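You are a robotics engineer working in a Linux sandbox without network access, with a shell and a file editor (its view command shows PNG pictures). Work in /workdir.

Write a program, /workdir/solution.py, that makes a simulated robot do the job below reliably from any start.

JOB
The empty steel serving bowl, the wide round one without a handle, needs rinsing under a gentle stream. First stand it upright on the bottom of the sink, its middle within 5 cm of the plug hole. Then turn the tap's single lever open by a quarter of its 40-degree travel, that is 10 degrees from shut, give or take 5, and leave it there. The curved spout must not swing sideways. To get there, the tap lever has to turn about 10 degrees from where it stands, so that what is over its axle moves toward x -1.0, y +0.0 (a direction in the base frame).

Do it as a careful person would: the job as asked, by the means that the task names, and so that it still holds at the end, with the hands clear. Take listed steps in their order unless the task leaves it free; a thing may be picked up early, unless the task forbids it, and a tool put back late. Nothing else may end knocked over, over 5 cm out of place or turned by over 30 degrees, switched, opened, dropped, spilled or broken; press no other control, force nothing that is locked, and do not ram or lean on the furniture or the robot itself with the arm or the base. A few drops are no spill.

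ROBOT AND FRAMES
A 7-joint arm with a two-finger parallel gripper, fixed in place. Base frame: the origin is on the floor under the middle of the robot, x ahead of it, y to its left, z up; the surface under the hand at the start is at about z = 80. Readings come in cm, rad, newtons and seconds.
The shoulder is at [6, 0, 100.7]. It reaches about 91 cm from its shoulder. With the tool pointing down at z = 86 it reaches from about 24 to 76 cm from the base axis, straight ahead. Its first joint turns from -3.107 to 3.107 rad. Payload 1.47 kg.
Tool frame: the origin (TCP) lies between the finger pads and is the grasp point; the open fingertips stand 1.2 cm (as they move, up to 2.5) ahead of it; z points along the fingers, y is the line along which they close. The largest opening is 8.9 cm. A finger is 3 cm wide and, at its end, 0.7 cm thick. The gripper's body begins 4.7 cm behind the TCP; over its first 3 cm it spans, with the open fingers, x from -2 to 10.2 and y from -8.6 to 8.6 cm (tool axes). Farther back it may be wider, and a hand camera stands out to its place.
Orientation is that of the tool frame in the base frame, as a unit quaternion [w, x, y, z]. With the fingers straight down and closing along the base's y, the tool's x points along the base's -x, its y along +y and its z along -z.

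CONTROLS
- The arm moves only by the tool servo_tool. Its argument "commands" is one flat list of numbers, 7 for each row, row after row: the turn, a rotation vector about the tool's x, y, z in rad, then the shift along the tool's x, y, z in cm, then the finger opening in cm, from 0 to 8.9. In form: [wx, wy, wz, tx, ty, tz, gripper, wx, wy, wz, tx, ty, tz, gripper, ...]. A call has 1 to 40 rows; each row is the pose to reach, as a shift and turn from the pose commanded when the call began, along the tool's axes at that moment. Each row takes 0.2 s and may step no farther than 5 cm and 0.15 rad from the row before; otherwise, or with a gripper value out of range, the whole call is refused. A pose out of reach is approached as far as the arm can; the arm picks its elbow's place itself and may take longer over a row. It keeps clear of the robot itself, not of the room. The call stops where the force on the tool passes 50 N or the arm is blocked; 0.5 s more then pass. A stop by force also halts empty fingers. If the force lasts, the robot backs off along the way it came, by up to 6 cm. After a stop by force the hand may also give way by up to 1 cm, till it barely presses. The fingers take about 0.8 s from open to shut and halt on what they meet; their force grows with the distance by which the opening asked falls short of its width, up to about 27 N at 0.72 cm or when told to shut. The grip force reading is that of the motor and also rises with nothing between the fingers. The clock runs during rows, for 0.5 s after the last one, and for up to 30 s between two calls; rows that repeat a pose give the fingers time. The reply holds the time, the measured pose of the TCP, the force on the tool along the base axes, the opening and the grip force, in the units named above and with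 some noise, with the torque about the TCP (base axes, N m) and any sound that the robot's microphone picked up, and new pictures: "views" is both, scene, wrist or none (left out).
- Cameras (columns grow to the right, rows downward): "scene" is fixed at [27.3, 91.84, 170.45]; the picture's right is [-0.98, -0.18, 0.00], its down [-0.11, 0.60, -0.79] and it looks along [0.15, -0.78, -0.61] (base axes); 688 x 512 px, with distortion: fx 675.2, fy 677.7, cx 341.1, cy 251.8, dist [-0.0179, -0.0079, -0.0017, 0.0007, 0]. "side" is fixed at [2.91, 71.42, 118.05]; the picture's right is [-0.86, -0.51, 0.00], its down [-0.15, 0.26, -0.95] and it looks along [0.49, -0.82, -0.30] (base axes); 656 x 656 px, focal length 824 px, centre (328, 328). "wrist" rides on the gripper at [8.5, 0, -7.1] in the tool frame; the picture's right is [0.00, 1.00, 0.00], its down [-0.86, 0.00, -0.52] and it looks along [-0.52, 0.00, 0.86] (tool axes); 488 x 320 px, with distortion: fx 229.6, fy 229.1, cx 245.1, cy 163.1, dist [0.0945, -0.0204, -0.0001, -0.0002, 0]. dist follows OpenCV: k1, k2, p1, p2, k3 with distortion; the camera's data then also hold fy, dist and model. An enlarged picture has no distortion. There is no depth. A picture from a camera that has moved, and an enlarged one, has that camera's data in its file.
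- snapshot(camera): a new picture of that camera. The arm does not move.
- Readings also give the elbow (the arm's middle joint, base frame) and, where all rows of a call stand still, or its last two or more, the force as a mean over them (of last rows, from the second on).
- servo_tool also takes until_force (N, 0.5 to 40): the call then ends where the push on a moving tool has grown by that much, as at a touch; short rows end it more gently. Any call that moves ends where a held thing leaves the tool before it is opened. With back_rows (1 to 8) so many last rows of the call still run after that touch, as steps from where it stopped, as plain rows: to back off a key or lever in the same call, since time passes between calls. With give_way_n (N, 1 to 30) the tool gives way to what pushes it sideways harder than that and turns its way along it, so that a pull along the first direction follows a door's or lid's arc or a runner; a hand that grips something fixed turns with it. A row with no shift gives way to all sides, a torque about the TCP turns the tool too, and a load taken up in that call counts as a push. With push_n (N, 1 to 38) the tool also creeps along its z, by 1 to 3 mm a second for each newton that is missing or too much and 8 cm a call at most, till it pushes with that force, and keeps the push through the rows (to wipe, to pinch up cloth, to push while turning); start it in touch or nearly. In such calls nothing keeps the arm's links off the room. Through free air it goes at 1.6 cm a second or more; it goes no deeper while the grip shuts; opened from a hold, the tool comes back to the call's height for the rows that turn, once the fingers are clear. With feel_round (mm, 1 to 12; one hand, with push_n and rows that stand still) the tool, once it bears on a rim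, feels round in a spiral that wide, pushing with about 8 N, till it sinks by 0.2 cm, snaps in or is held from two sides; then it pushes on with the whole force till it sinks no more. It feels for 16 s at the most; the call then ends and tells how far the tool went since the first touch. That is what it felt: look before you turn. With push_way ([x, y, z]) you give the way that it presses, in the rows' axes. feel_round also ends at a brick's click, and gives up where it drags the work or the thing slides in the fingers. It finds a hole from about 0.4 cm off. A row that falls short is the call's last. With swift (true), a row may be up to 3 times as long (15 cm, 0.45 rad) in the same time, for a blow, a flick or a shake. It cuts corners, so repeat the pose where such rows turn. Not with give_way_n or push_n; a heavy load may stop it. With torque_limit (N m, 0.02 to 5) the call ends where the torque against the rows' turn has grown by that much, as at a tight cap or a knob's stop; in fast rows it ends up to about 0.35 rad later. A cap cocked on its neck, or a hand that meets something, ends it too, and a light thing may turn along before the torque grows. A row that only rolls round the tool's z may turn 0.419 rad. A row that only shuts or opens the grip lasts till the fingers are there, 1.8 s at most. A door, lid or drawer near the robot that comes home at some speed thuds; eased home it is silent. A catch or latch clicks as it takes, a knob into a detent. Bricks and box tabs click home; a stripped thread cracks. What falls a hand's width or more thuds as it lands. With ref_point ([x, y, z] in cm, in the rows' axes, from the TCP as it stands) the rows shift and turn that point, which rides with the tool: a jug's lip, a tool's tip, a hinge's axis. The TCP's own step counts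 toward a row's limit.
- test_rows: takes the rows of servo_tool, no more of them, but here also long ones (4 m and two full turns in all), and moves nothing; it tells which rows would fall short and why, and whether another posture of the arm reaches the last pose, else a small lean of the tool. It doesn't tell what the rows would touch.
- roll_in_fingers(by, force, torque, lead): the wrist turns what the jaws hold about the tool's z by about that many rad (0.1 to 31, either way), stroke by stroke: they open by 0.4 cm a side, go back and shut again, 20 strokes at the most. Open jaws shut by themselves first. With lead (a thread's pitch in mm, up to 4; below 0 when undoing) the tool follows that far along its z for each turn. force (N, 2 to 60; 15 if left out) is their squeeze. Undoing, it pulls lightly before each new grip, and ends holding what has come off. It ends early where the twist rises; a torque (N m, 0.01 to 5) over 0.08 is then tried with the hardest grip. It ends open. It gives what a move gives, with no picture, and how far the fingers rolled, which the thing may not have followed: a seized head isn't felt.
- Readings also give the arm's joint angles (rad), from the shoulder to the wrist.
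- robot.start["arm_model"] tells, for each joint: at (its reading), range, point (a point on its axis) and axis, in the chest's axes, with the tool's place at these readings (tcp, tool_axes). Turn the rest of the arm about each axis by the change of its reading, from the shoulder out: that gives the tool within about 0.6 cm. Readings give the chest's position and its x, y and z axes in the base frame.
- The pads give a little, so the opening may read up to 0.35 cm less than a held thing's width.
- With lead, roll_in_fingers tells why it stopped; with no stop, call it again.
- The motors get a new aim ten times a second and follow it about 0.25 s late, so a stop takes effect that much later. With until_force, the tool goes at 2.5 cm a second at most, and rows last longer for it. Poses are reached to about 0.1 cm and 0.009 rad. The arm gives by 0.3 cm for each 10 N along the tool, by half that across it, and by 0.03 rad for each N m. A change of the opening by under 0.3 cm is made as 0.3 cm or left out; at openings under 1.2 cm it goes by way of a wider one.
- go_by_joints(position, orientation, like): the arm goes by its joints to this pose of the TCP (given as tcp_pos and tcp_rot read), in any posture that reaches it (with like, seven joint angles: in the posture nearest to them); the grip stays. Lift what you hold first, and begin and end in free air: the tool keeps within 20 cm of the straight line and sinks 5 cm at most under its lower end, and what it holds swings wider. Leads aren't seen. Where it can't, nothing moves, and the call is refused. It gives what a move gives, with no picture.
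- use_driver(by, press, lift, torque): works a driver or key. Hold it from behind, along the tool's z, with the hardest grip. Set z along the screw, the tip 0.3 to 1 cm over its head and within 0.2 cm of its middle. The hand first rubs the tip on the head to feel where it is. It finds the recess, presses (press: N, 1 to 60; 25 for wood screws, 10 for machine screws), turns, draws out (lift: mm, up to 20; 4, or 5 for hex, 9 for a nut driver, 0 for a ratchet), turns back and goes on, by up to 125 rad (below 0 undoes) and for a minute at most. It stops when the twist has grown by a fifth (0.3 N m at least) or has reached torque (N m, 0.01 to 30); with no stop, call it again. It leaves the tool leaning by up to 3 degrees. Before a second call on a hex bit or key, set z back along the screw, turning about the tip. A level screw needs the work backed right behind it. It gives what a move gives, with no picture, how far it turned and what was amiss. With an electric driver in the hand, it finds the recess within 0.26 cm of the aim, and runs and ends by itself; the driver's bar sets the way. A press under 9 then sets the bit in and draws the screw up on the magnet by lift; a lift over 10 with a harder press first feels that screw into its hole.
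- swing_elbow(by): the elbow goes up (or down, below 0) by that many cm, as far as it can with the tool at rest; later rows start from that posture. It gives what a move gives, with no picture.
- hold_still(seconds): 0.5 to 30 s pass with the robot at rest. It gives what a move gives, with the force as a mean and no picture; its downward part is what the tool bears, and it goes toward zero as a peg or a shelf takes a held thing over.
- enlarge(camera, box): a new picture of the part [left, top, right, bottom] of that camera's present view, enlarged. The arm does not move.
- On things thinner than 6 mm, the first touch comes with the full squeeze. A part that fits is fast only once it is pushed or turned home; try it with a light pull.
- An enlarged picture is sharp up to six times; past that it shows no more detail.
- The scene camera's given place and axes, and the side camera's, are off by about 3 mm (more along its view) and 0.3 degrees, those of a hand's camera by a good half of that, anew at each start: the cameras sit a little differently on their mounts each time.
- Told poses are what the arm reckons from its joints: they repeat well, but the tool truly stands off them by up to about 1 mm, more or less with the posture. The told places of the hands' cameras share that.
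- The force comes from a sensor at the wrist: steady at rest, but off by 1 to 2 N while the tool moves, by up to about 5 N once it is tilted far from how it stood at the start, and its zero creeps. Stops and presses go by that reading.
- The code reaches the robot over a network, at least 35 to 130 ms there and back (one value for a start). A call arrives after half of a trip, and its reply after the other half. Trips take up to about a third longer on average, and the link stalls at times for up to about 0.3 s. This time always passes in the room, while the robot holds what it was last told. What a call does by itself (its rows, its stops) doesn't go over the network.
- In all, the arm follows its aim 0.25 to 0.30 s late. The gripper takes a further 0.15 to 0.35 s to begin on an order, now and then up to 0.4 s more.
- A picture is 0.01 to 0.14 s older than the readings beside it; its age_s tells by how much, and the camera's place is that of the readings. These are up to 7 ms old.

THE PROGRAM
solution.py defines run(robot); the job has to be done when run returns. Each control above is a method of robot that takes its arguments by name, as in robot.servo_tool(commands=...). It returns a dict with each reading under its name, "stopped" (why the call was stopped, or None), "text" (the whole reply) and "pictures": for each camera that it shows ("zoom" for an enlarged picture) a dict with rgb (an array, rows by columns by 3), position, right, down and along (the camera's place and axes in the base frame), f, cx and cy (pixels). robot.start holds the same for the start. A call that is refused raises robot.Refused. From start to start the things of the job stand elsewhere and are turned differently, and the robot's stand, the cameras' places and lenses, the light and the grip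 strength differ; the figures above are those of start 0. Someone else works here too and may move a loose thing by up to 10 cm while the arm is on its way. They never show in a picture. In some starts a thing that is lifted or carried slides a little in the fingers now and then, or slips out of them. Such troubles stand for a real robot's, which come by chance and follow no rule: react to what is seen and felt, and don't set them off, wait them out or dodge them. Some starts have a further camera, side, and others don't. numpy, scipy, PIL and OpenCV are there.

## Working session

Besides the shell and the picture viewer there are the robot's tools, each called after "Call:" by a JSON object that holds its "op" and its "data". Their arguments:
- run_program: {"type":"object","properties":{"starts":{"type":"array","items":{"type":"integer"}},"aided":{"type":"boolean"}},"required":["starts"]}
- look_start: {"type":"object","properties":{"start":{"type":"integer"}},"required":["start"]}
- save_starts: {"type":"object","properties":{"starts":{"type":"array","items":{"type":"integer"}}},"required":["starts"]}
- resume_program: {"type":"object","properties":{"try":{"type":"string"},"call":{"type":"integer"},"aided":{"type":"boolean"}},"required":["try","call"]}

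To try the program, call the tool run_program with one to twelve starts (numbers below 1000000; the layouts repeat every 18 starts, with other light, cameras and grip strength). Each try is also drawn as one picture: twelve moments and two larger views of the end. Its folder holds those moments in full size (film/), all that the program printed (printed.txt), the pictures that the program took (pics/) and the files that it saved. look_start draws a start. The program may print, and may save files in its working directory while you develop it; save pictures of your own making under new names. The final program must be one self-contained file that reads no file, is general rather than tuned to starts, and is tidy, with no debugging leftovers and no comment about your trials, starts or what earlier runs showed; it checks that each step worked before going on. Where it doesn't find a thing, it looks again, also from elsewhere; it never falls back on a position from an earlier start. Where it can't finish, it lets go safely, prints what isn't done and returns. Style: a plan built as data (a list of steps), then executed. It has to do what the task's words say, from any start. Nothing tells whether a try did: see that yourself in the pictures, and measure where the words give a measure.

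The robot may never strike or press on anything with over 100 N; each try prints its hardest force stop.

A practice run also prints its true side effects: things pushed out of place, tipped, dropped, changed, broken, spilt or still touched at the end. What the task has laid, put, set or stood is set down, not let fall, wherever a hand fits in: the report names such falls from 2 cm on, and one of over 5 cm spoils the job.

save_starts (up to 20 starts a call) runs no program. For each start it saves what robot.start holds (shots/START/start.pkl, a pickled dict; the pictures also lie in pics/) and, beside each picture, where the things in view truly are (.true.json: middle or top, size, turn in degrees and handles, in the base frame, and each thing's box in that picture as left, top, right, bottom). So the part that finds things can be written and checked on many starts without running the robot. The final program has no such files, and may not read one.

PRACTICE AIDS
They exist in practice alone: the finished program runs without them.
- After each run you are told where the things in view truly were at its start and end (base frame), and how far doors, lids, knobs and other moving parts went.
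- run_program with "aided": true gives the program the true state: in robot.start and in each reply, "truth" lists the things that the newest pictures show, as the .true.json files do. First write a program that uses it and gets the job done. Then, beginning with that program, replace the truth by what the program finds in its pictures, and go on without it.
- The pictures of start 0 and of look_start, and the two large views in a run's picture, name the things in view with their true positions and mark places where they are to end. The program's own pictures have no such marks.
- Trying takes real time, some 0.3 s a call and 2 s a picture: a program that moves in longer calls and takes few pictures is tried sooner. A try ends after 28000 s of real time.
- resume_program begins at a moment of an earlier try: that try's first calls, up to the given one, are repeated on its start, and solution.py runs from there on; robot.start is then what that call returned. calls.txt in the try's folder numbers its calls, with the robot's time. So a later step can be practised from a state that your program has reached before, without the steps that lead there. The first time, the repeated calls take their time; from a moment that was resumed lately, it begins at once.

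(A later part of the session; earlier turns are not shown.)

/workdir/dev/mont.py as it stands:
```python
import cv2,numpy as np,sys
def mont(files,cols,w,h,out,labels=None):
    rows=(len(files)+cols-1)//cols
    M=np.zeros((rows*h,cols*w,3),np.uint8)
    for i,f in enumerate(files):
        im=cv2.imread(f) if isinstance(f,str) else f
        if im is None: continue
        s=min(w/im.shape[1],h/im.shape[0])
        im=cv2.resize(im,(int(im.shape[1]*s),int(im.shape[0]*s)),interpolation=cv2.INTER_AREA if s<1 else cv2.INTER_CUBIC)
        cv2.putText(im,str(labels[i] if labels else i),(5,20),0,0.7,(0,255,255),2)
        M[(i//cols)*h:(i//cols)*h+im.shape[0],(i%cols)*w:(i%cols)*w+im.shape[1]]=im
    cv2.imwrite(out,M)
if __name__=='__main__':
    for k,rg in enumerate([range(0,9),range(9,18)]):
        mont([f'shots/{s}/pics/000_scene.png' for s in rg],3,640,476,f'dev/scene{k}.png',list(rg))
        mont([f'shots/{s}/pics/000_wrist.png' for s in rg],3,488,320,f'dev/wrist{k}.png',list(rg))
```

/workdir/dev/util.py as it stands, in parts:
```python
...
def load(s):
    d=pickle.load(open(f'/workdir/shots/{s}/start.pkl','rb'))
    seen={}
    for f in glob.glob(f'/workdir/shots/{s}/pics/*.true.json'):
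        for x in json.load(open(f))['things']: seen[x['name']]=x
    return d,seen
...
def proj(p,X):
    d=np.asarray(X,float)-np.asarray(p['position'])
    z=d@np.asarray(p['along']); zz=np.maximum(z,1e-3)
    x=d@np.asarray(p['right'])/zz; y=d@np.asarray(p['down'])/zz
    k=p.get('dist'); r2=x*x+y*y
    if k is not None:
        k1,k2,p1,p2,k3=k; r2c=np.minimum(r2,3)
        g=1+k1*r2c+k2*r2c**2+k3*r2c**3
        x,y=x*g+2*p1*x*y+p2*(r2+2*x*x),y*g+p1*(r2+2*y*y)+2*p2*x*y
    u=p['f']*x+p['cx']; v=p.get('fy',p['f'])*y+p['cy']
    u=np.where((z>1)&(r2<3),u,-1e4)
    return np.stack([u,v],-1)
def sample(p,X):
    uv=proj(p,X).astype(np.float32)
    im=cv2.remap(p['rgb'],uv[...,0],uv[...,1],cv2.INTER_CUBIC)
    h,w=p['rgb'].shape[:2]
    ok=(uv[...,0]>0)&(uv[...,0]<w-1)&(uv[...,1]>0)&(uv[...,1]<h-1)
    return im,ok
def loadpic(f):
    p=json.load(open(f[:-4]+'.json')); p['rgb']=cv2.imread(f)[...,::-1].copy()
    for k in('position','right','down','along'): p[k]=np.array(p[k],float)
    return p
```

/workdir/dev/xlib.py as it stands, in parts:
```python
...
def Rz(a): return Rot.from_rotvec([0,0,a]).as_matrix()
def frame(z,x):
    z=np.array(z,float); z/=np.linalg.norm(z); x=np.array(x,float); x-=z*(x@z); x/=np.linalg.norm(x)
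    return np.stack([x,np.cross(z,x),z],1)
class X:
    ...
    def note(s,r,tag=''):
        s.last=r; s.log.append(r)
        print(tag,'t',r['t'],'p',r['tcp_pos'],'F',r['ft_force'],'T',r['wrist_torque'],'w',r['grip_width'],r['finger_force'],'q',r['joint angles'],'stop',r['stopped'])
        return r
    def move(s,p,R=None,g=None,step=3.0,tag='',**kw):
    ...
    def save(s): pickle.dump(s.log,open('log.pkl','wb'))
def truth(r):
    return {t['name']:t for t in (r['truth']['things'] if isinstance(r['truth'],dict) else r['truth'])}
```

View /workdir/dev/m.png

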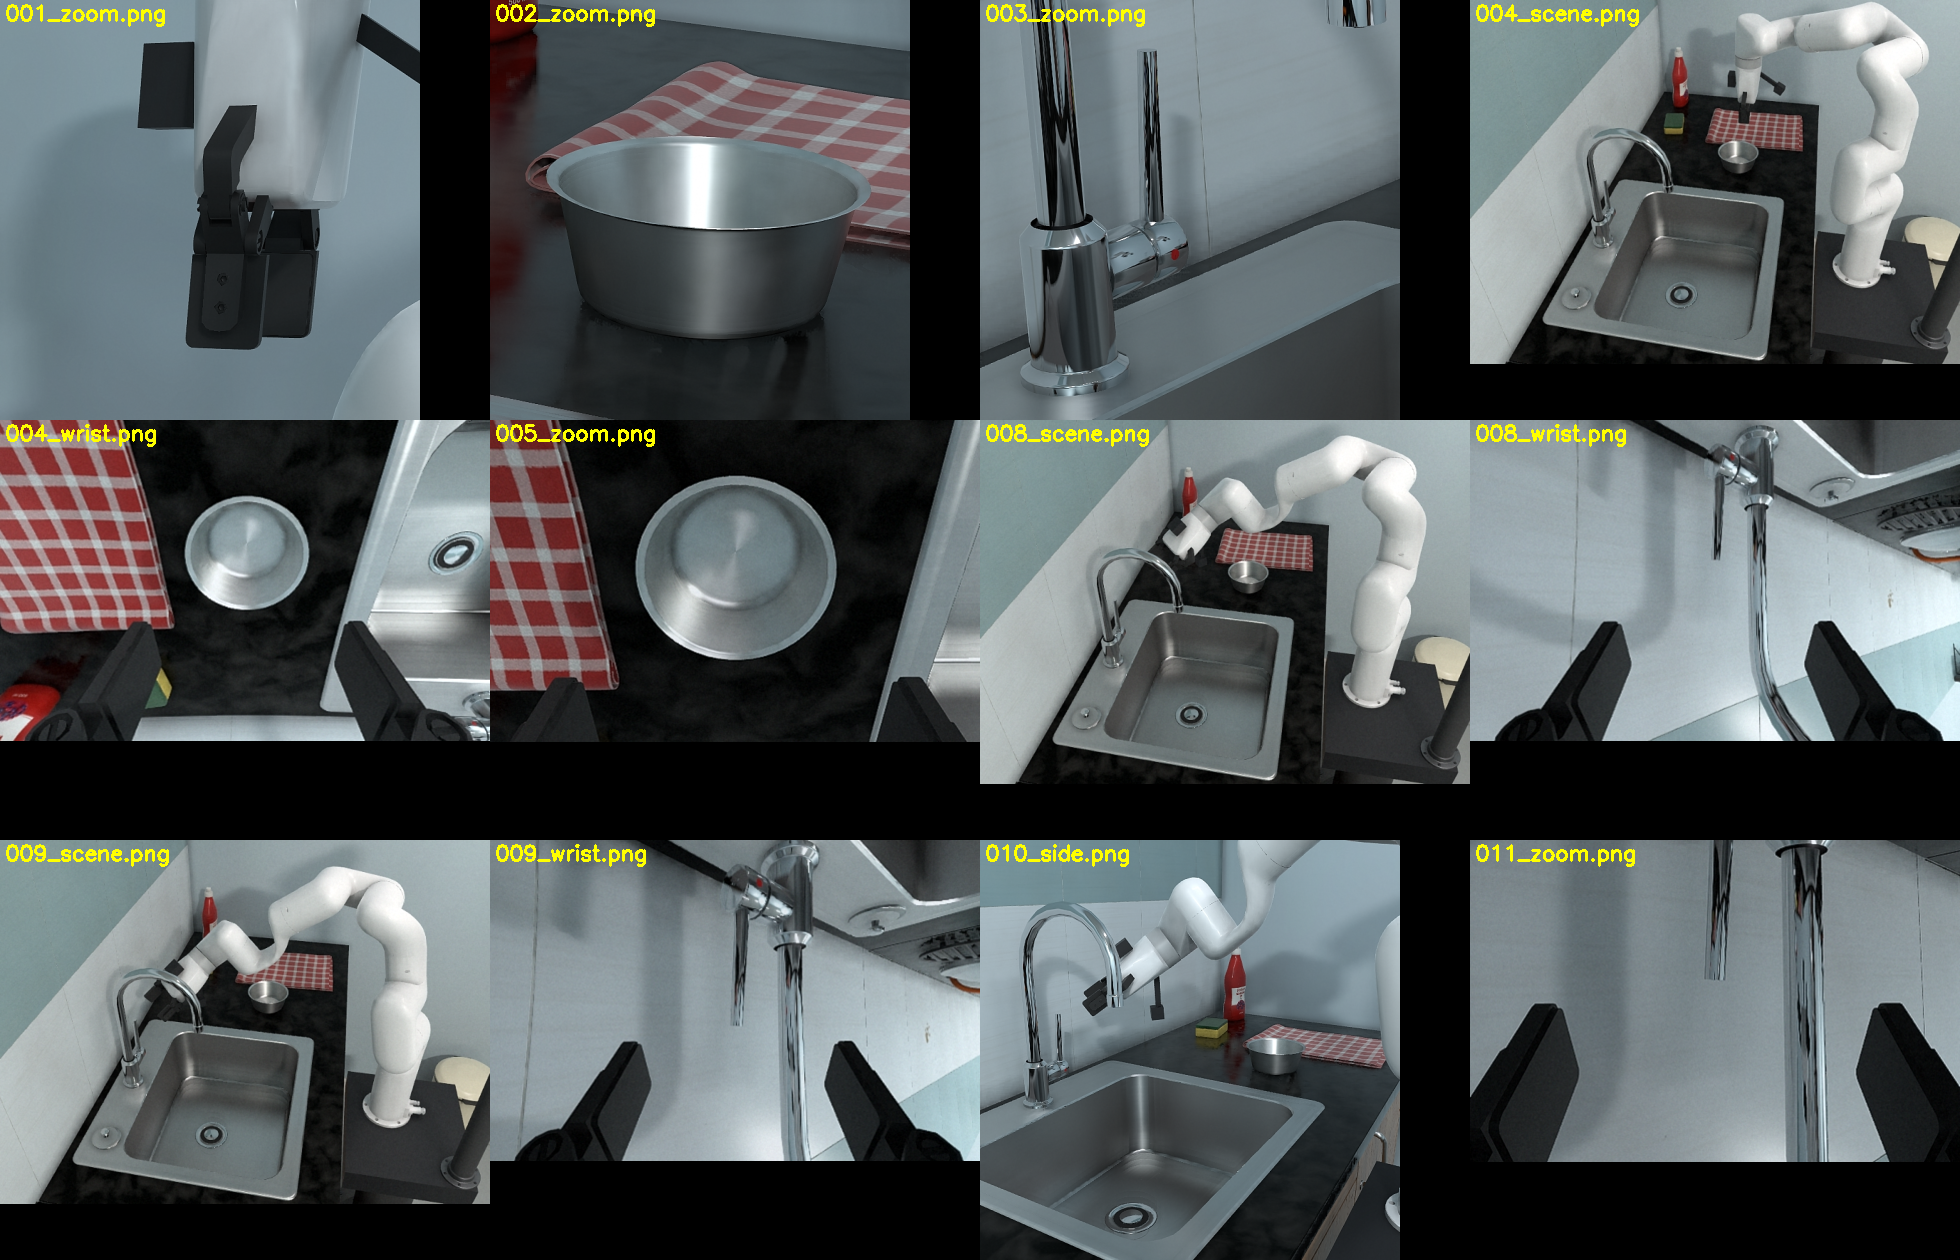

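```bash
cd /workdir/dev && cat > g.py <<'E'
from util import *
from mont import mont
def plane(f,c,half,z0,z1,res):
    p=loadpic(f); c=np.array(list(c)+[0.]); v=c-p['position']; v[2]=0; v/=np.linalg.norm(v); r=np.array([v[1],-v[0],0])
    s=np.arange(-half,half,res); z=np.arange(z1,z0,-res)
    G=c+s[None,:,None]*r+z[:,None,None]*np.array([0,0,1.])
    im,ok=sample(p,G); im=(255*(im[...,::-1]/255.)**0.7).astype(np.uint8).copy()
    for k in range(-int(half),int(half)+1):
        x=int((k+half)/res); im[::6,min(x,im.shape[1]-1)]=(0,255,255); cv2.putText(im,str(k),(x+2,im.shape[0]-4),0,.4,(0,255,0))
    for k in range(int(z0)+1,int(z1)+1):
        y=int((z1-k)/res); im[min(y,im.shape[0]-1),::6]=(0,255,255); cv2.putText(im,str(k),(2,y-2),0,.4,(0,255,0))
    return im
R='../runs/002_start0/pics/'
mont([plane(R+'002_zoom.png',(42.9,-32.9),8,77,89,0.022),plane(R+'009_wrist.png',(72.8,1.6),8,82,99,0.03),plane(R+'003_zoom.png',(72.8,1.6),8,82,99,0.03)],3,600,570,'m.png')
E
python3 g.py
```

```text
(no output)
```

View /workdir/dev/m.png

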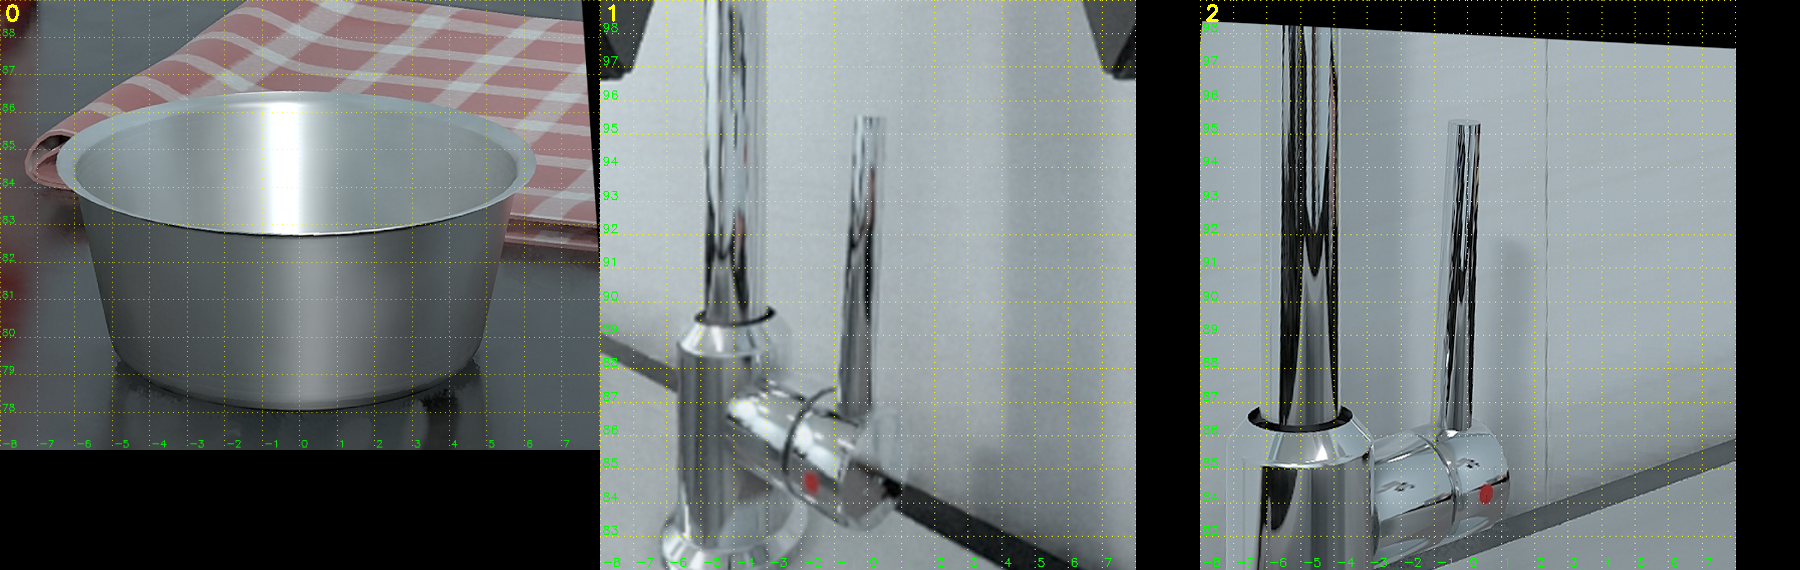

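```bash
cd /workdir && cat > dev/x2.py <<'E'
def run(robot):
    x=X(robot); T=truth(robot.start)
    k=T['sink bowl inside']; a=np.radians(k['yaw']+90); S=Rz(a); o=np.array(k['top'][:2]+[0.])
    b=np.array(T['steel serving bowl']['centre'])
    def show(r):
        t=truth(r); print('    ',{k:{a:v[a] for a in('centre','tilt','now','yaw') if a in v} for k,v in t.items() if k in('steel serving bowl','tap lever','tap spout')})
    az=np.radians(-135); u=S@[np.cos(az),np.sin(az),0]; le=np.radians(12.5)
    z=-np.sin(le)*u+[0,0,-np.cos(le)]; R=frame(z,np.cross([0,0,1],u))
    off=u*5.55+[0,0,3.6]
    G=np.array([b[0],b[1],80])+off
    x.move(G-z*12,R,g=4,views='wrist',tag='pre')
    x.move(G-z*6,R,g=4,views='wrist',tag='pre')
    show(x.move(G,until_force=8,views='wrist',tag='down'))
    show(x.move(G,g=0,views='wrist',tag='shut'))
    x.log.append(robot.enlarge(camera='side',box=[380,230,540,390]))
    x.note(robot.hold_still(seconds=1))
    show(x.move(G+[0,0,3],views='wrist',tag='lift'))
    x.note(robot.hold_still(seconds=1))
    x.log.append(robot.enlarge(camera='side',box=[380,230,540,390]))
    show(x.move(S@[-2,-5,83]+o+off,views='both',tag='oversink'))
    x.log.append(robot.snapshot(camera='side'))
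    show(x.move(S@[3,0,65.5]+o+off,views='both',tag='low'))
    show(x.move(S@[3,0,62]+o+off,until_force=4,step=0.3,views='both',tag='set'))
    x.log.append(robot.snapshot(camera='side'))
    show(x.move(x.p,g=4,views='wrist',tag='open'))
    show(x.move(x.p-z*8,views='both',tag='back'))
    show(x.move(x.p-z*8,views='both',tag='back'))
    x.move(S@[-10,-14,98]+o,tag='mid',g=8.9,views='wrist')
    x.move(S@[-5,-25,100]+o,frame([0,0,-1],S@[-.2,-1,0]),tag='mid')
    yaw,pit=np.radians(45),np.radians(35)
    z=S@[np.cos(yaw)*np.cos(pit),np.sin(yaw)*np.cos(pit),-np.sin(pit)]
    R=frame(z,[0,0,-1]); L=S@[23.5,-6.45,93.3]+o; P=S@[23.5,-6.45,85.2]+o
    x.move(L-z*9,R,g=4,views='both',tag='lever9')
    show(x.move(L,until_force=8,views='both',tag='lever0'))
    show(x.move(L,g=0,views='wrist',tag='grip'))
    x.log.append(robot.snapshot(camera='side'))
    for d in(2.5,5,7.5,10):
        Q=Rot.from_rotvec(S@[0,-np.radians(d),0]).as_matrix()
        show(x.move(P+Q@(L-P),Q@R,step=.15,views='wrist',tag='turn%g'%d))
    show(x.move(x.p,g=4,views='wrist',tag='open'))
    show(x.move(x.p-Q@z*9,views='both',tag='back'))
    show(x.move(L-z*9,R,views='both',tag='back'))
    x.note(robot.hold_still(seconds=10))
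    show(x.move(L-z*9,R,views='both',tag='back'))
    x.save()
E
cat dev/xlib.py dev/x2.py > solution.py
```

```text
(no output)
```

Call:
{"op": "run_program", "data": {"starts": [0], "aided": true}}

```text
start 0: the program ran to its end; ended at 63 s after 32 calls; force stops 0; side effects: none; picture: runs/003_start0/film.png
truly, at the start (base frame, cm): steel serving bowl middle [42.9, -32.9, 82.7], turned 41.0 degrees; sink bowl inside top [49.3, 8.1, 63.0], turned -90.0 degrees; tap lever middle [72.8, 2.1, 87.2], turned to 0.0 degrees (shut 0.0, open 40.0); tap spout middle [65.0, 8.1, 107.2], turned to 0.0 degrees (shut 0.0, open 60.0); tea towel middle [39.8, -55.5, 80.3], its own corners [[22.7, -44.6, 80.1], [22.9, -45.1, 80.3], [23.6, -45.0, 80.4], [24.0, -44.9, 80.6]], 26% lying open
truly, at the end (base frame, cm): steel serving bowl middle [52.1, 7.9, 65.7], turned 40.0 degrees; sink bowl inside top [49.3, 8.1, 63.0], turned -90.0 degrees; tap lever middle [72.5, 2.1, 87.2], turned to 10.1 degrees (shut 0.0, open 40.0); tap spout middle [65.0, 8.1, 107.2], turned to 0.0 degrees (shut 0.0, open 60.0); plug middle [72.2, 27.1, 81.6], turned -90.0 degrees
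truly, parts that move: tap lever turns from 0 (shut) to 40 (open) degrees: 0 at the start, 0 to 10.1 on the way, 10.1 at the end; tap spout turns from 0 (shut) to 60 (open) degrees: 0 at the start, 0 to 0 on the way, 0 at the end; sink unit cupboard door turns from 0 (shut) to 94 (open) degrees: 0 at the start, 0 to 0 on the way, 0 at the end; right sink unit sink cupboard door turns from 0 (shut) to 94 (open) degrees: 0 at the start, 0 to 0 on the way, 0 at the end
 q [-0.611, 0.483, 0.567, 1.861, 1.272, 0.543, 1.112] stop None
     {'steel serving bowl': {'centre': [52.1, 7.9, 65.7], 'tilt': 0, 'yaw': 40.0}, 'tap lever': {'centre': [72.6, 2.1, 87.2], 'now': 5.4}, 'tap spout': {'centre': [65.0, 8.1, 107.2], 'now': 0.0}}
turn7.5 t 45.2 p [71.77, 1.74, 93.12] F [1.2, -1.4, -4.2] T [0.7, 0.55, 0.1] w 1.16 27.4 q [-0.637, 0.476, 0.592, 1.885, 1.347, 0.536, 1.012] stop None
     {'steel serving bowl': {'centre': [52.1, 7.9, 65.7], 'tilt': 0, 'yaw': 40.0}, 'tap lever': {'centre': [72.5, 2.1, 87.2], 'now': 7.7}, 'tap spout': {'centre': [65.0, 8.1, 107.2], 'now': 0.0}}
turn10 t 46.5 p [71.46, 1.74, 93.07] F [-0.5, -2.1, -4.0] T [0.6, 0.73, 0.15] w 1.16 26.9 q [-0.66, 0.471, 0.616, 1.908, 1.429, 0.529, 0.909] stop None
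     {'steel serving bowl': {'centre': [52.1, 7.9, 65.7], 'tilt': 0, 'yaw': 40.0}, 'tap lever': {'centre': [72.5, 2.1, 87.2], 'now': 10.1}, 'tap spout': {'centre': [65.0, 8.1, 107.2], 'now': 0.0}}
open t 48.7 p [71.47, 1.73, 93.09] F [0.0, 0.0, 0.1] T [-0.02, 0.01, -0.02] w 3.96 0.0 q [-0.66, 0.475, 0.613, 1.904, 1.419, 0.538, 0.925] stop None
     {'steel serving bowl': {'centre': [52.1, 7.9, 65.7], 'tilt': 0, 'yaw': 40.0}, 'tap lever': {'centre': [72.5, 2.1, 87.2], 'now': 10.1}, 'tap spout': {'centre': [65.0, 8.1, 107.2], 'now': 0.0}}
back t 50.7 p [65.45, -3.49, 97.33] F [-0.3, -0.1, -0.1] T [0.0, -0.03, -0.04] w 3.96 0.1 q [-0.82, 0.216, 0.581, 2.093, 1.433, 0.737, 0.909] stop None
     {'steel serving bowl': {'centre': [52.1, 7.9, 65.7], 'tilt': 0, 'yaw': 40.0}, 'tap lever': {'centre': [72.5, 2.1, 87.2], 'now': 10.1}, 'tap spout': {'centre': [65.0, 8.1, 107.2], 'now': 0.0}}
back t 51.7 p [67.66, -3.5, 98.38] F [0.1, -0.1, 0.0] T [-0.01, 0.0, -0.01] w 3.96 0.0 q [-0.744, 0.283, 0.538, 1.941, 1.112, 0.737, 1.309] stop None
     {'steel serving bowl': {'centre': [52.1, 7.9, 65.7], 'tilt': 0, 'yaw': 40.0}, 'tap lever': {'centre': [72.5, 2.1, 87.2], 'now': 10.1}, 'tap spout': {'centre': [65.0, 8.1, 107.2], 'now': 0.0}}
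 t 62.3 p [67.66, -3.49, 98.43] F [-0.2, -0.2, -0.1] T [0.01, -0.03, -0.02] w 3.96 0.0 q [-0.744, 0.281, 0.538, 1.943, 1.115, 0.737, 1.306] stop None
back t 63.1 p [67.66, -3.49, 98.43] F [-0.1, -0.2, -0.4] T [0.03, -0.05, -0.01] w 3.96 0.0 q [-0.744, 0.281, 0.538, 1.943, 1.115, 0.737, 1.306] stop None
     {'steel serving bowl': {'centre': [52.1, 7.9, 65.7], 'tilt': 0, 'yaw': 40.0}, 'tap lever': {'centre': [72.5, 2.1, 87.2], 'now': 10.1}, 'tap spout': {'centre': [65.0, 8.1, 107.2], 'now': 0.0}}
```

```bash
cd /workdir; ls runs; sed -e "s/'tap spout'.*//" -e "s/'steel serving bowl'/bowl/" -e "s/'centre': //g" runs/003_start0/printed.txt | cut -c1-200 | head -42; ls runs/003_start0/pics/*.png | xargs -n1 basename | tr '\n' ' '
```

```text
002_start0
003_start0
pre t 4.6 p [37.16, -38.65, 95.27] F [0.1, 0.2, -0.3] T [-0.02, 0.02, -0.01] w 3.96 0.1 q [-0.859, 0.133, -0.131, 1.927, 0.257, 1.14, -0.319] stop None
pre t 6.0 p [38.08, -37.7, 89.41] F [0.1, 0.0, 0.4] T [0.0, 0.03, 0.0] w 3.96 0.1 q [-0.838, 0.19, -0.119, 2.028, 0.29, 0.979, -0.337] stop None
down t 9.0 p [39.0, -36.73, 83.59] F [0.0, 0.1, 0.5] T [-0.02, 0.02, -0.01] w 3.96 0.0 q [-0.82, 0.279, -0.099, 2.093, 0.335, 0.827, -0.367] stop None
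     {bowl: {[42.9, -32.9, 82.7], 'tilt': 0, 'yaw': 41.0}, 'tap lever': {[72.8, 2.1, 87.2], 'now': 0.0}, 
shut t 10.4 p [39.1, -36.86, 83.78] F [0.2, 0.8, 2.9] T [0.26, -0.25, 0.03] w 0.79 26.4 q [-0.827, 0.281, -0.098, 2.084, 0.347, 0.836, -0.379] stop None
     {bowl: {[42.8, -33.0, 82.8], 'tilt': 1, 'yaw': 41.0}, 'tap lever': {[72.8, 2.1, 87.2], 'now': 0.0}, 
 t 12.1 p [39.1, -36.86, 83.78] F [0.3, 1.0, 2.8] T [0.26, -0.26, 0.03] w 0.79 26.4 q [-0.827, 0.281, -0.098, 2.084, 0.347, 0.836, -0.379] stop None
lift t 13.1 p [38.98, -36.83, 86.57] F [0.0, 0.1, -0.6] T [-0.06, 0.04, 0.0] w 0.76 26.8 q [-0.815, 0.229, -0.112, 2.066, 0.309, 0.901, -0.337] stop None
     {bowl: {[42.7, -33.1, 85.5], 'tilt': 2, 'yaw': 40.0}, 'tap lever': {[72.8, 2.1, 87.2], 'now': 0.0}, 
 t 14.6 p [38.98, -36.84, 86.64] F [0.0, -0.1, -1.0] T [-0.01, 0.04, 0.0] w 0.76 27.0 q [-0.815, 0.229, -0.112, 2.065, 0.309, 0.902, -0.337] stop None
oversink t 17.9 p [43.36, -0.87, 86.61] F [0.1, -0.3, -0.8] T [0.01, 0.07, 0.0] w 0.76 26.7 q [-0.45, -0.262, 0.375, 2.651, 0.445, 0.637, 0.36] stop None
     {bowl: {[47.1, 2.9, 85.5], 'tilt': 2, 'yaw': 40.0}, 'tap lever': {[72.8, 2.1, 87.2], 'now': 0.0}, 
low t 20.3 p [48.37, 4.13, 69.07] F [0.0, -0.4, -1.1] T [0.01, 0.04, 0.01] w 0.76 26.6 q [-0.241, 0.482, 0.314, 2.505, 0.29, 0.016, 0.524] stop None
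     {bowl: {[52.1, 7.9, 68.0], 'tilt': 2, 'yaw': 40.0}, 'tap lever': {[72.8, 2.1, 87.2], 'now': 0.0}, 
set t 22.8 p [48.43, 4.19, 66.91] F [0.2, 0.2, -0.3] T [0.01, 0.01, 0.0] w 0.76 26.8 q [-0.246, 0.564, 0.316, 2.482, 0.284, -0.045, 0.51] stop stopped in row 10: the force on the tool changed by as mu
     {bowl: {[52.2, 7.9, 65.9], 'tilt': 2, 'yaw': 40.0}, 'tap lever': {[72.8, 2.1, 87.2], 'now': 0.0}, 
open t 24.4 p [48.37, 4.16, 66.96] F [0.0, -0.1, 0.2] T [0.01, 0.03, -0.01] w 3.96 0.0 q [-0.248, 0.562, 0.316, 2.485, 0.284, -0.047, 0.508] stop None
     {bowl: {[52.1, 7.9, 65.7], 'tilt': 0, 'yaw': 40.0}, 'tap lever': {[72.8, 2.1, 87.2], 'now': 0.0}, 
back t 25.8 p [47.17, 2.94, 74.75] F [0.1, 0.0, 0.1] T [0.0, 0.03, 0.0] w 3.96 0.0 q [-0.332, 0.25, 0.38, 2.581, 0.323, 0.178, 0.501] stop None
     {bowl: {[52.1, 7.9, 65.7], 'tilt': 0, 'yaw': 40.0}, 'tap lever': {[72.8, 2.1, 87.2], 'now': 0.0}, 
back t 27.0 p [46.0, 1.77, 82.62] F [0.2, 0.2, 0.3] T [-0.03, 0.04, -0.01] w 3.96 0.1 q [-0.379, -0.058, 0.394, 2.609, 0.398, 0.459, 0.456] stop None
     {bowl: {[52.1, 7.9, 65.7], 'tilt': 0, 'yaw': 40.0}, 'tap lever': {[72.8, 2.1, 87.2], 'now': 0.0}, 
mid t 29.1 p [39.34, -5.83, 98.15] F [0.1, -0.2, 0.1] T [0.03, 0.01, 0.0] w 8.88 0.1 q [-0.469, -0.562, 0.157, 2.538, 0.318, 1.08, 0.316] stop None
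mid t 31.5 p [44.33, -16.82, 100.13] F [0.1, -0.2, 0.0] T [0.02, 0.03, 0.0] w 8.88 0.0 q [-0.75, -0.201, 0.314, 2.143, 0.063, 1.19, 1.297] stop None
lever9 t 34.1 p [67.65, -3.53, 98.46] F [-0.2, -0.4, 0.2] T [0.01, 0.0, -0.01] w 3.99 0.1 q [-0.698, 0.272, 0.487, 1.941, 1.124, 0.745, 1.306] stop None
lever0 t 38.3 p [72.83, 1.72, 93.17] F [0.1, -0.1, 0.0] T [-0.01, 0.01, 0.0] w 3.99 0.0 q [-0.55, 0.494, 0.511, 1.812, 1.129, 0.55, 1.29] stop None
     {bowl: {[52.1, 7.9, 65.7], 'tilt': 0, 'yaw': 40.0}, 'tap lever': {[72.8, 2.1, 87.2], 'now': 0.0}, 
grip t 39.8 p [72.78, 1.74, 93.16] F [-1.1, -0.3, 0.6] T [0.49, 0.4, 0.0] w 1.19 26.5 q [-0.55, 0.497, 0.506, 1.806, 1.121, 0.567, 1.312] stop None
     {bowl: {[52.1, 7.9, 65.7], 'tilt': 0, 'yaw': 40.0}, 'tap lever': {[72.8, 2.1, 87.2], 'now': 0.4}, 
turn2.5 t 41.9 p [72.44, 1.72, 93.17] F [-0.4, -0.4, 0.0] T [0.45, 0.62, 0.06] w 1.16 26.7 q [-0.579, 0.489, 0.538, 1.834, 1.196, 0.553, 1.216] stop None
     {bowl: {[52.1, 7.9, 65.7], 'tilt': 0, 'yaw': 40.0}, 'tap lever': {[72.7, 2.1, 87.2], 'now': 2.8}, 
turn5 t 44.0 p [72.08, 1.73, 93.15] F [-1.4, -1.1, -0.7] T [0.71, 0.46, 0.03] w 1.16 27.4 q [-0.611, 0.483, 0.567, 1.861, 1.272, 0.543, 1.112] stop None
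     {bowl: {[52.1, 7.9, 65.7], 'tilt': 0, 'yaw': 40.0}, 'tap lever': {[72.6, 2.1, 87.2], 'now': 5.4}, 
turn7.5 t 45.2 p [71.77, 1.74, 93.12] F [1.2, -1.4, -4.2] T [0.7, 0.55, 0.1] w 1.16 27.4 q [-0.637, 0.476, 0.592, 1.885, 1.347, 0.536, 1.012] stop None
     {bowl: {[52.1, 7.9, 65.7], 'tilt': 0, 'yaw': 40.0}, 'tap lever': {[72.5, 2.1, 87.2], 'now': 7.7}, 
turn10 t 46.5 p [71.46, 1.74, 93.07] F [-0.5, -2.1, -4.0] T [0.6, 0.73, 0.15] w 1.16 26.9 q [-0.66, 0.471, 0.616, 1.908, 1.429, 0.529, 0.909] stop None
     {bowl: {[52.1, 7.9, 65.7], 'tilt': 0, 'yaw': 40.0}, 'tap lever': {[72.5, 2.1, 87.2], 'now': 10.1}, 
open t 48.7 p [71.47, 1.73, 93.09] F [0.0, 0.0, 0.1] T [-0.02, 0.01, -0.02] w 3.96 0.0 q [-0.66, 0.475, 0.613, 1.904, 1.419, 0.538, 0.925] stop None
     {bowl: {[52.1, 7.9, 65.7], 'tilt': 0, 'yaw': 40.0}, 'tap lever': {[72.5, 2.1, 87.2], 'now': 10.1}, 
back t 50.7 p [65.45, -3.49, 97.33] F [-0.3, -0.1, -0.1] T [0.0, -0.03, -0.04] w 3.96 0.1 q [-0.82, 0.216, 0.581, 2.093, 1.433, 0.737, 0.909] stop None
     {bowl: {[52.1, 7.9, 65.7], 'tilt': 0, 'yaw': 40.0}, 'tap lever': {[72.5, 2.1, 87.2], 'now': 10.1}, 
back t 51.7 p [67.66, -3.5, 98.38] F [0.1, -0.1, 0.0] T [-0.01, 0.0, -0.01] w 3.96 0.0 q [-0.744, 0.283, 0.538, 1.941, 1.112, 0.737, 1.309] stop None
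000_scene.png 000_side.png 000_wrist.png 001_wrist.png 002_wrist.png 004_wrist.png 005_wrist.png 006_zoom.png 009_wrist.png 011_zoom.png 012_scene.png 012_wrist.png 013_side.png 014_scene.png 014_wrist.png 015_scene.png 015_wrist.png 016_side.png 017_wrist.png 018_scene.png 018_wrist.png 019_scene.png 019_wrist.png 020_wrist.png 022_scene.png 022_wrist.png 023_scene.png 023_wrist.png 024_wrist.png 025_side.png 026_wrist.png 027_wrist.png 029_wrist.png 030_wrist.png 031_wrist.png 032_scene.png 032_wrist.png 033_scene.png 033_wrist.png 036_scene.png 036_wrist.png 
```

```bash
cd /workdir/dev && python3 -c "
from mont import *
n='001_wrist 002_wrist 004_wrist 009_wrist 011_zoom 012_wrist 013_side 015_wrist 016_side 018_wrist 019_wrist 020_wrist 022_wrist 024_wrist 031_wrist 036_wrist'.split()
mont(['../runs/003_start0/pics/%s.png'%x for x in n],4,488,330,'m.png',n)"
```

```text
(no output)
```

View /workdir/dev/m.png

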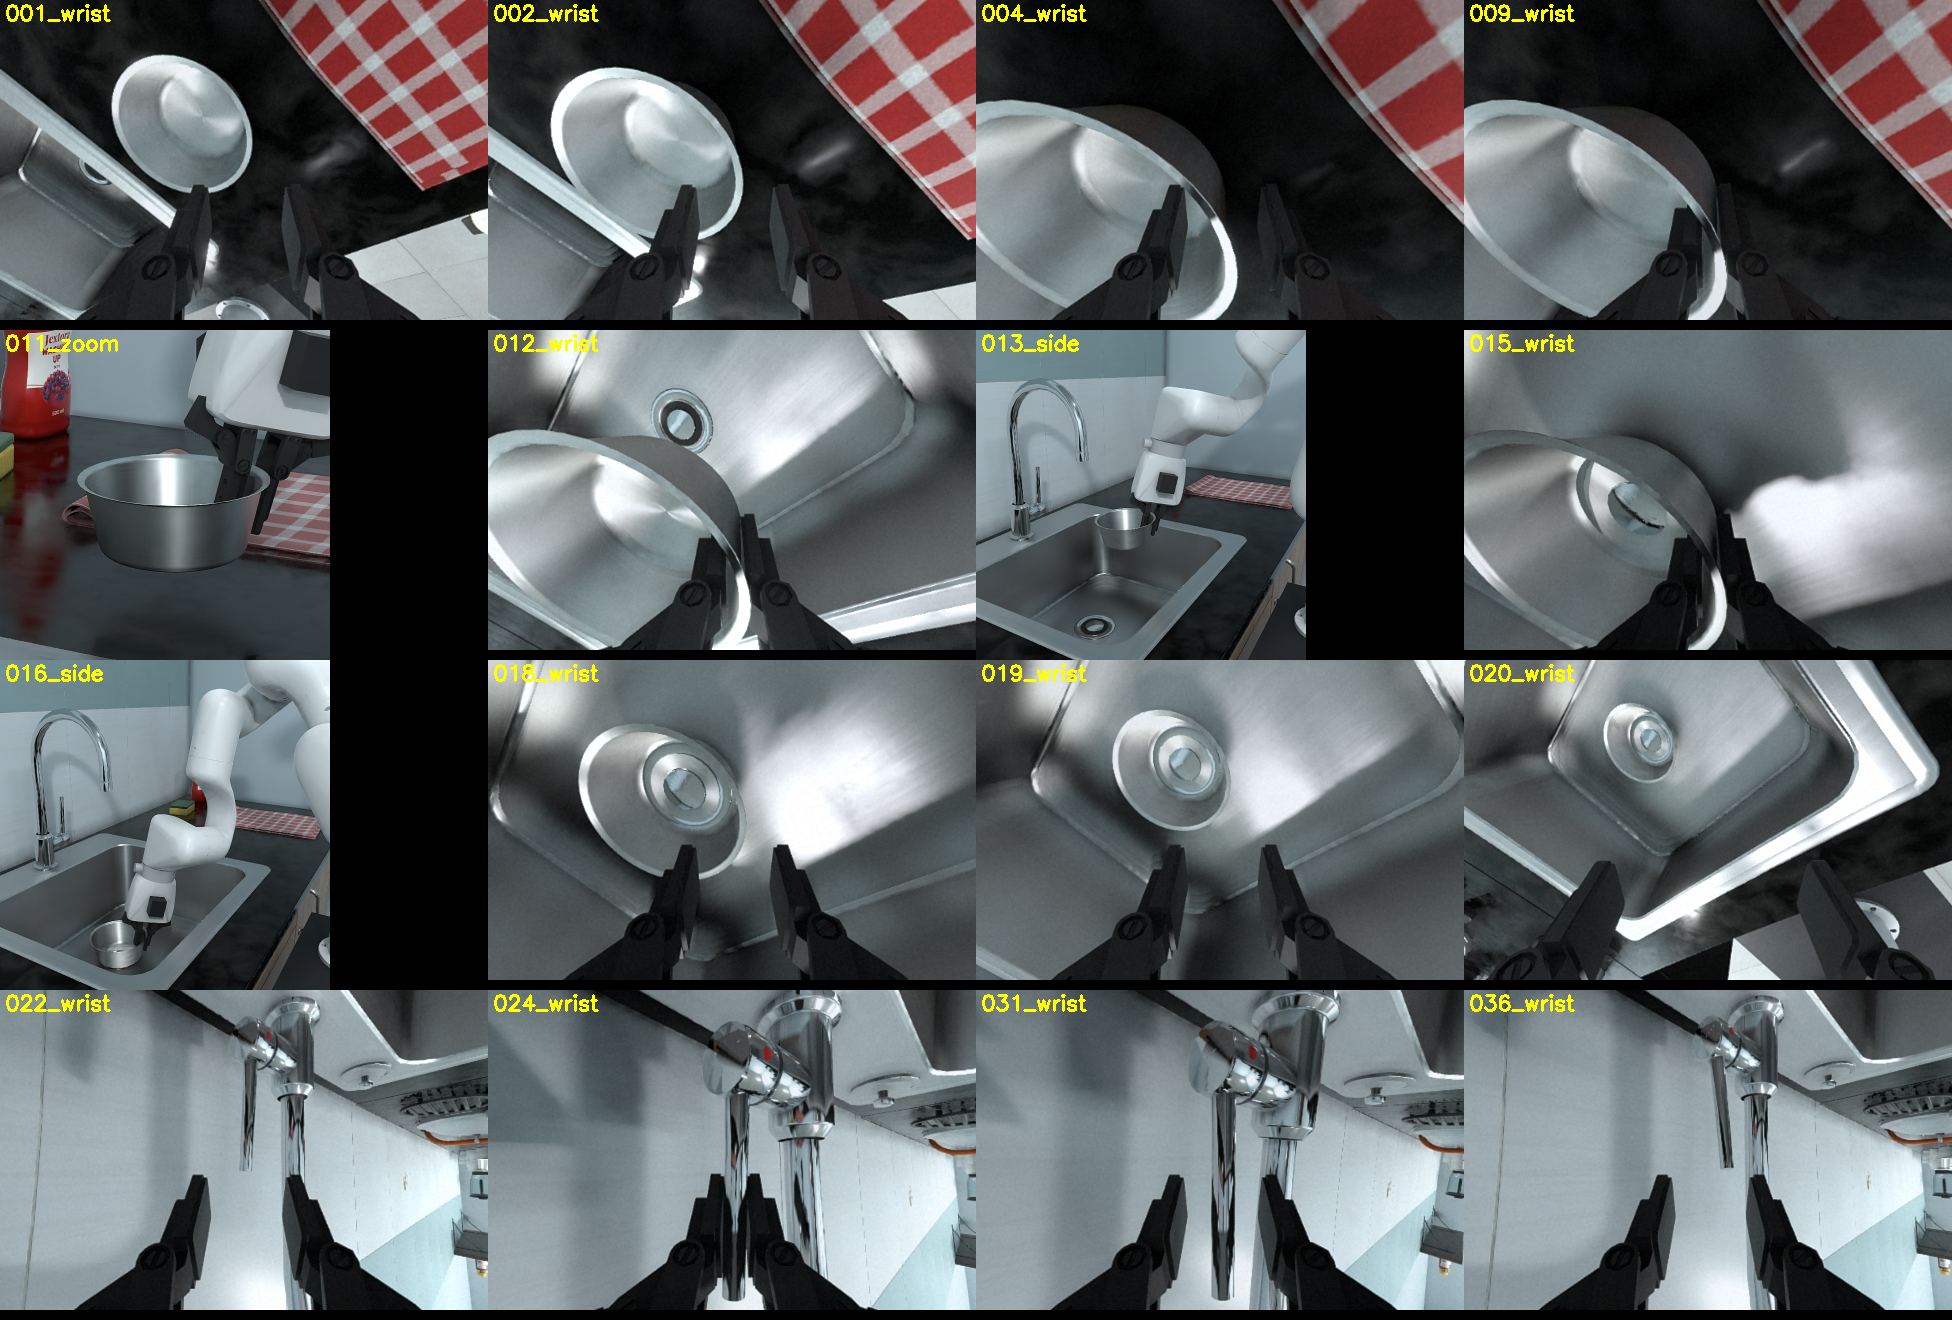

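```bash
cd /workdir/dev && cat > k.py <<'E'
from util import *
from mont import mont
from scipy.spatial.transform import Rotation as Rot
L=pickle.load(open('../runs/003_start0/log.pkl','rb'))
m=L[0]['arm_model']; C=np.array(L[0]['chest position'])
P=np.array(m['point'])+C; A=np.array(m['axis']); A/=np.linalg.norm(A,axis=1)[:,None]; q0=np.array(m['at'])
T0=np.array(m['tcp'])+C; R0=np.array(m['tool_axes']).T
def fk(q):
    R=np.eye(3); t=np.zeros(3); ps=[];ax=[]
    for i in range(7):
        p=R@P[i]+t; a=R@A[i]; ps.append(p); ax.append(a)
        Q=Rot.from_rotvec(a*(q[i]-q0[i])).as_matrix(); R=Q@R; t=Q@(t-p)+p
    return np.array(ps),np.array(ax),R@T0+t,R@R0
def q2R(q): return Rot.from_quat([q[1],q[2],q[3],q[0]]).as_matrix()
mv=[r for r in L if 'joint angles' in r]
for a,b in zip(mv,mv[1:]):
    q=np.array(a['joint angles']); pa,pb=np.array(a['tcp_pos']),np.array(b['tcp_pos']); Ra,Rb=q2R(a['tcp_rot']),q2R(b['tcp_rot'])
    if np.linalg.norm(pa-pb)<5: continue
    w=Rot.from_matrix(Ra.T@Rb).as_rotvec()
    for s in np.linspace(0,1,40):
        for _ in range(2):
            ps,ax,t,R=fk(q)
            e=np.r_[(pa+s*(pb-pa)-t)/30,Rot.from_matrix(Ra@Rot.from_rotvec(w*s).as_matrix()@R.T).as_rotvec()]
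            J=np.r_[np.cross(ax,t-ps).T/30,ax.T]
            q=q+J.T@np.linalg.solve(J@J.T+1e-3*np.eye(6),e)
    print((q-b['joint angles']).round(2),'fk err',np.linalg.norm(fk(b['joint angles'])[2]-pb).round(2))
def spheres(q):
    ps,ax,t,R=fk(q); w=ps[5]; f=ax[4]; s=ax[5]; z=R[:,2]
    out=[(t+R@np.array(v[:3]),v[3]) for v in [(0,0,0,2.5),(0,3.5,-5,3.5),(0,-3.5,-5,3.5),(0,2,-10,4.5),(0,-2,-10,4.5),(8.5,0,-7.1,2.5),(4.5,0,-10.5,2.5),(-4,0,-11,3.5),(0,0,-16,4.5),(0,0,-23,5.5)]]
    out+=[(w,5.5),(w+s*5,5),(w-s*5,5),(w-f*8+s*5,4),(w-f*8-s*5,4),(w-f*16,5.5),(w-f*24,5.5),(w-f*33,6)]
    return out
o=np.array([49.3,8.1,0])
sp=[(23.5,0,z) for z in np.arange(82,106,2)]+[(14+9.5*np.cos(a),0,105.7+9.5*np.sin(a)) for a in np.linspace(0,np.pi,14)]+[(4.5,0,z) for z in(103.5,101.5)]
ims=[];last=None
for r in L:
    if 'joint angles' in r: last=r
    for c,p in r.get('pictures',{}).items():
        if c=='side' and r is not L[0] or c=='scene' and r['t']>30 and r['t']<35:
            im=p['rgb'][...,::-1].copy()
            for i,(x,rad) in enumerate(spheres(np.array(last['joint angles']))+[(o+v,1.2) for v in sp]):
                u=proj(p,x); d=(x-p['position'])@p['along']
                cv2.circle(im,tuple(int(v) for v in u),int(p['f']*rad/d),(0,0,255) if i in(11,13) else (255,0,0) if i in (12,14) else (0,255,0),1)
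            ims.append(im)
mont(ims,4,490,490,'m.png')
E
python3 k.py
```

```text
[-0.04 -0.    0.04  0.   -0.01 -0.    0.  ] fk err 0.04
[-0.    0.    0.01 -0.   -0.    0.    0.  ] fk err 0.04
[-0.  0.  0. -0.  0. -0. -0.] fk err 0.06
[ 0.04  0.   -0.04  0.   -0.02 -0.    0.01] fk err 0.04
[-0.01 -0.    0.    0.   -0.02  0.    0.01] fk err 0.08
[-0.  0.  0.  0. -0.  0.  0.] fk err 0.03
[-0.  0.  0. -0. -0.  0.  0.] fk err 0.02
[-0.01  0.    0.01 -0.    0.    0.   -0.  ] fk err 0.02
[-0.01  0.    0.01  0.    0.    0.   -0.  ] fk err 0.1
[ 0.04 -0.   -0.05 -0.    0.01  0.01 -0.01] fk err 0.07
[-0.01  0.    0.01  0.   -0.01 -0.    0.  ] fk err 0.04
[-0.01  0.    0.01 -0.   -0.   -0.    0.  ] fk err 0.06
```

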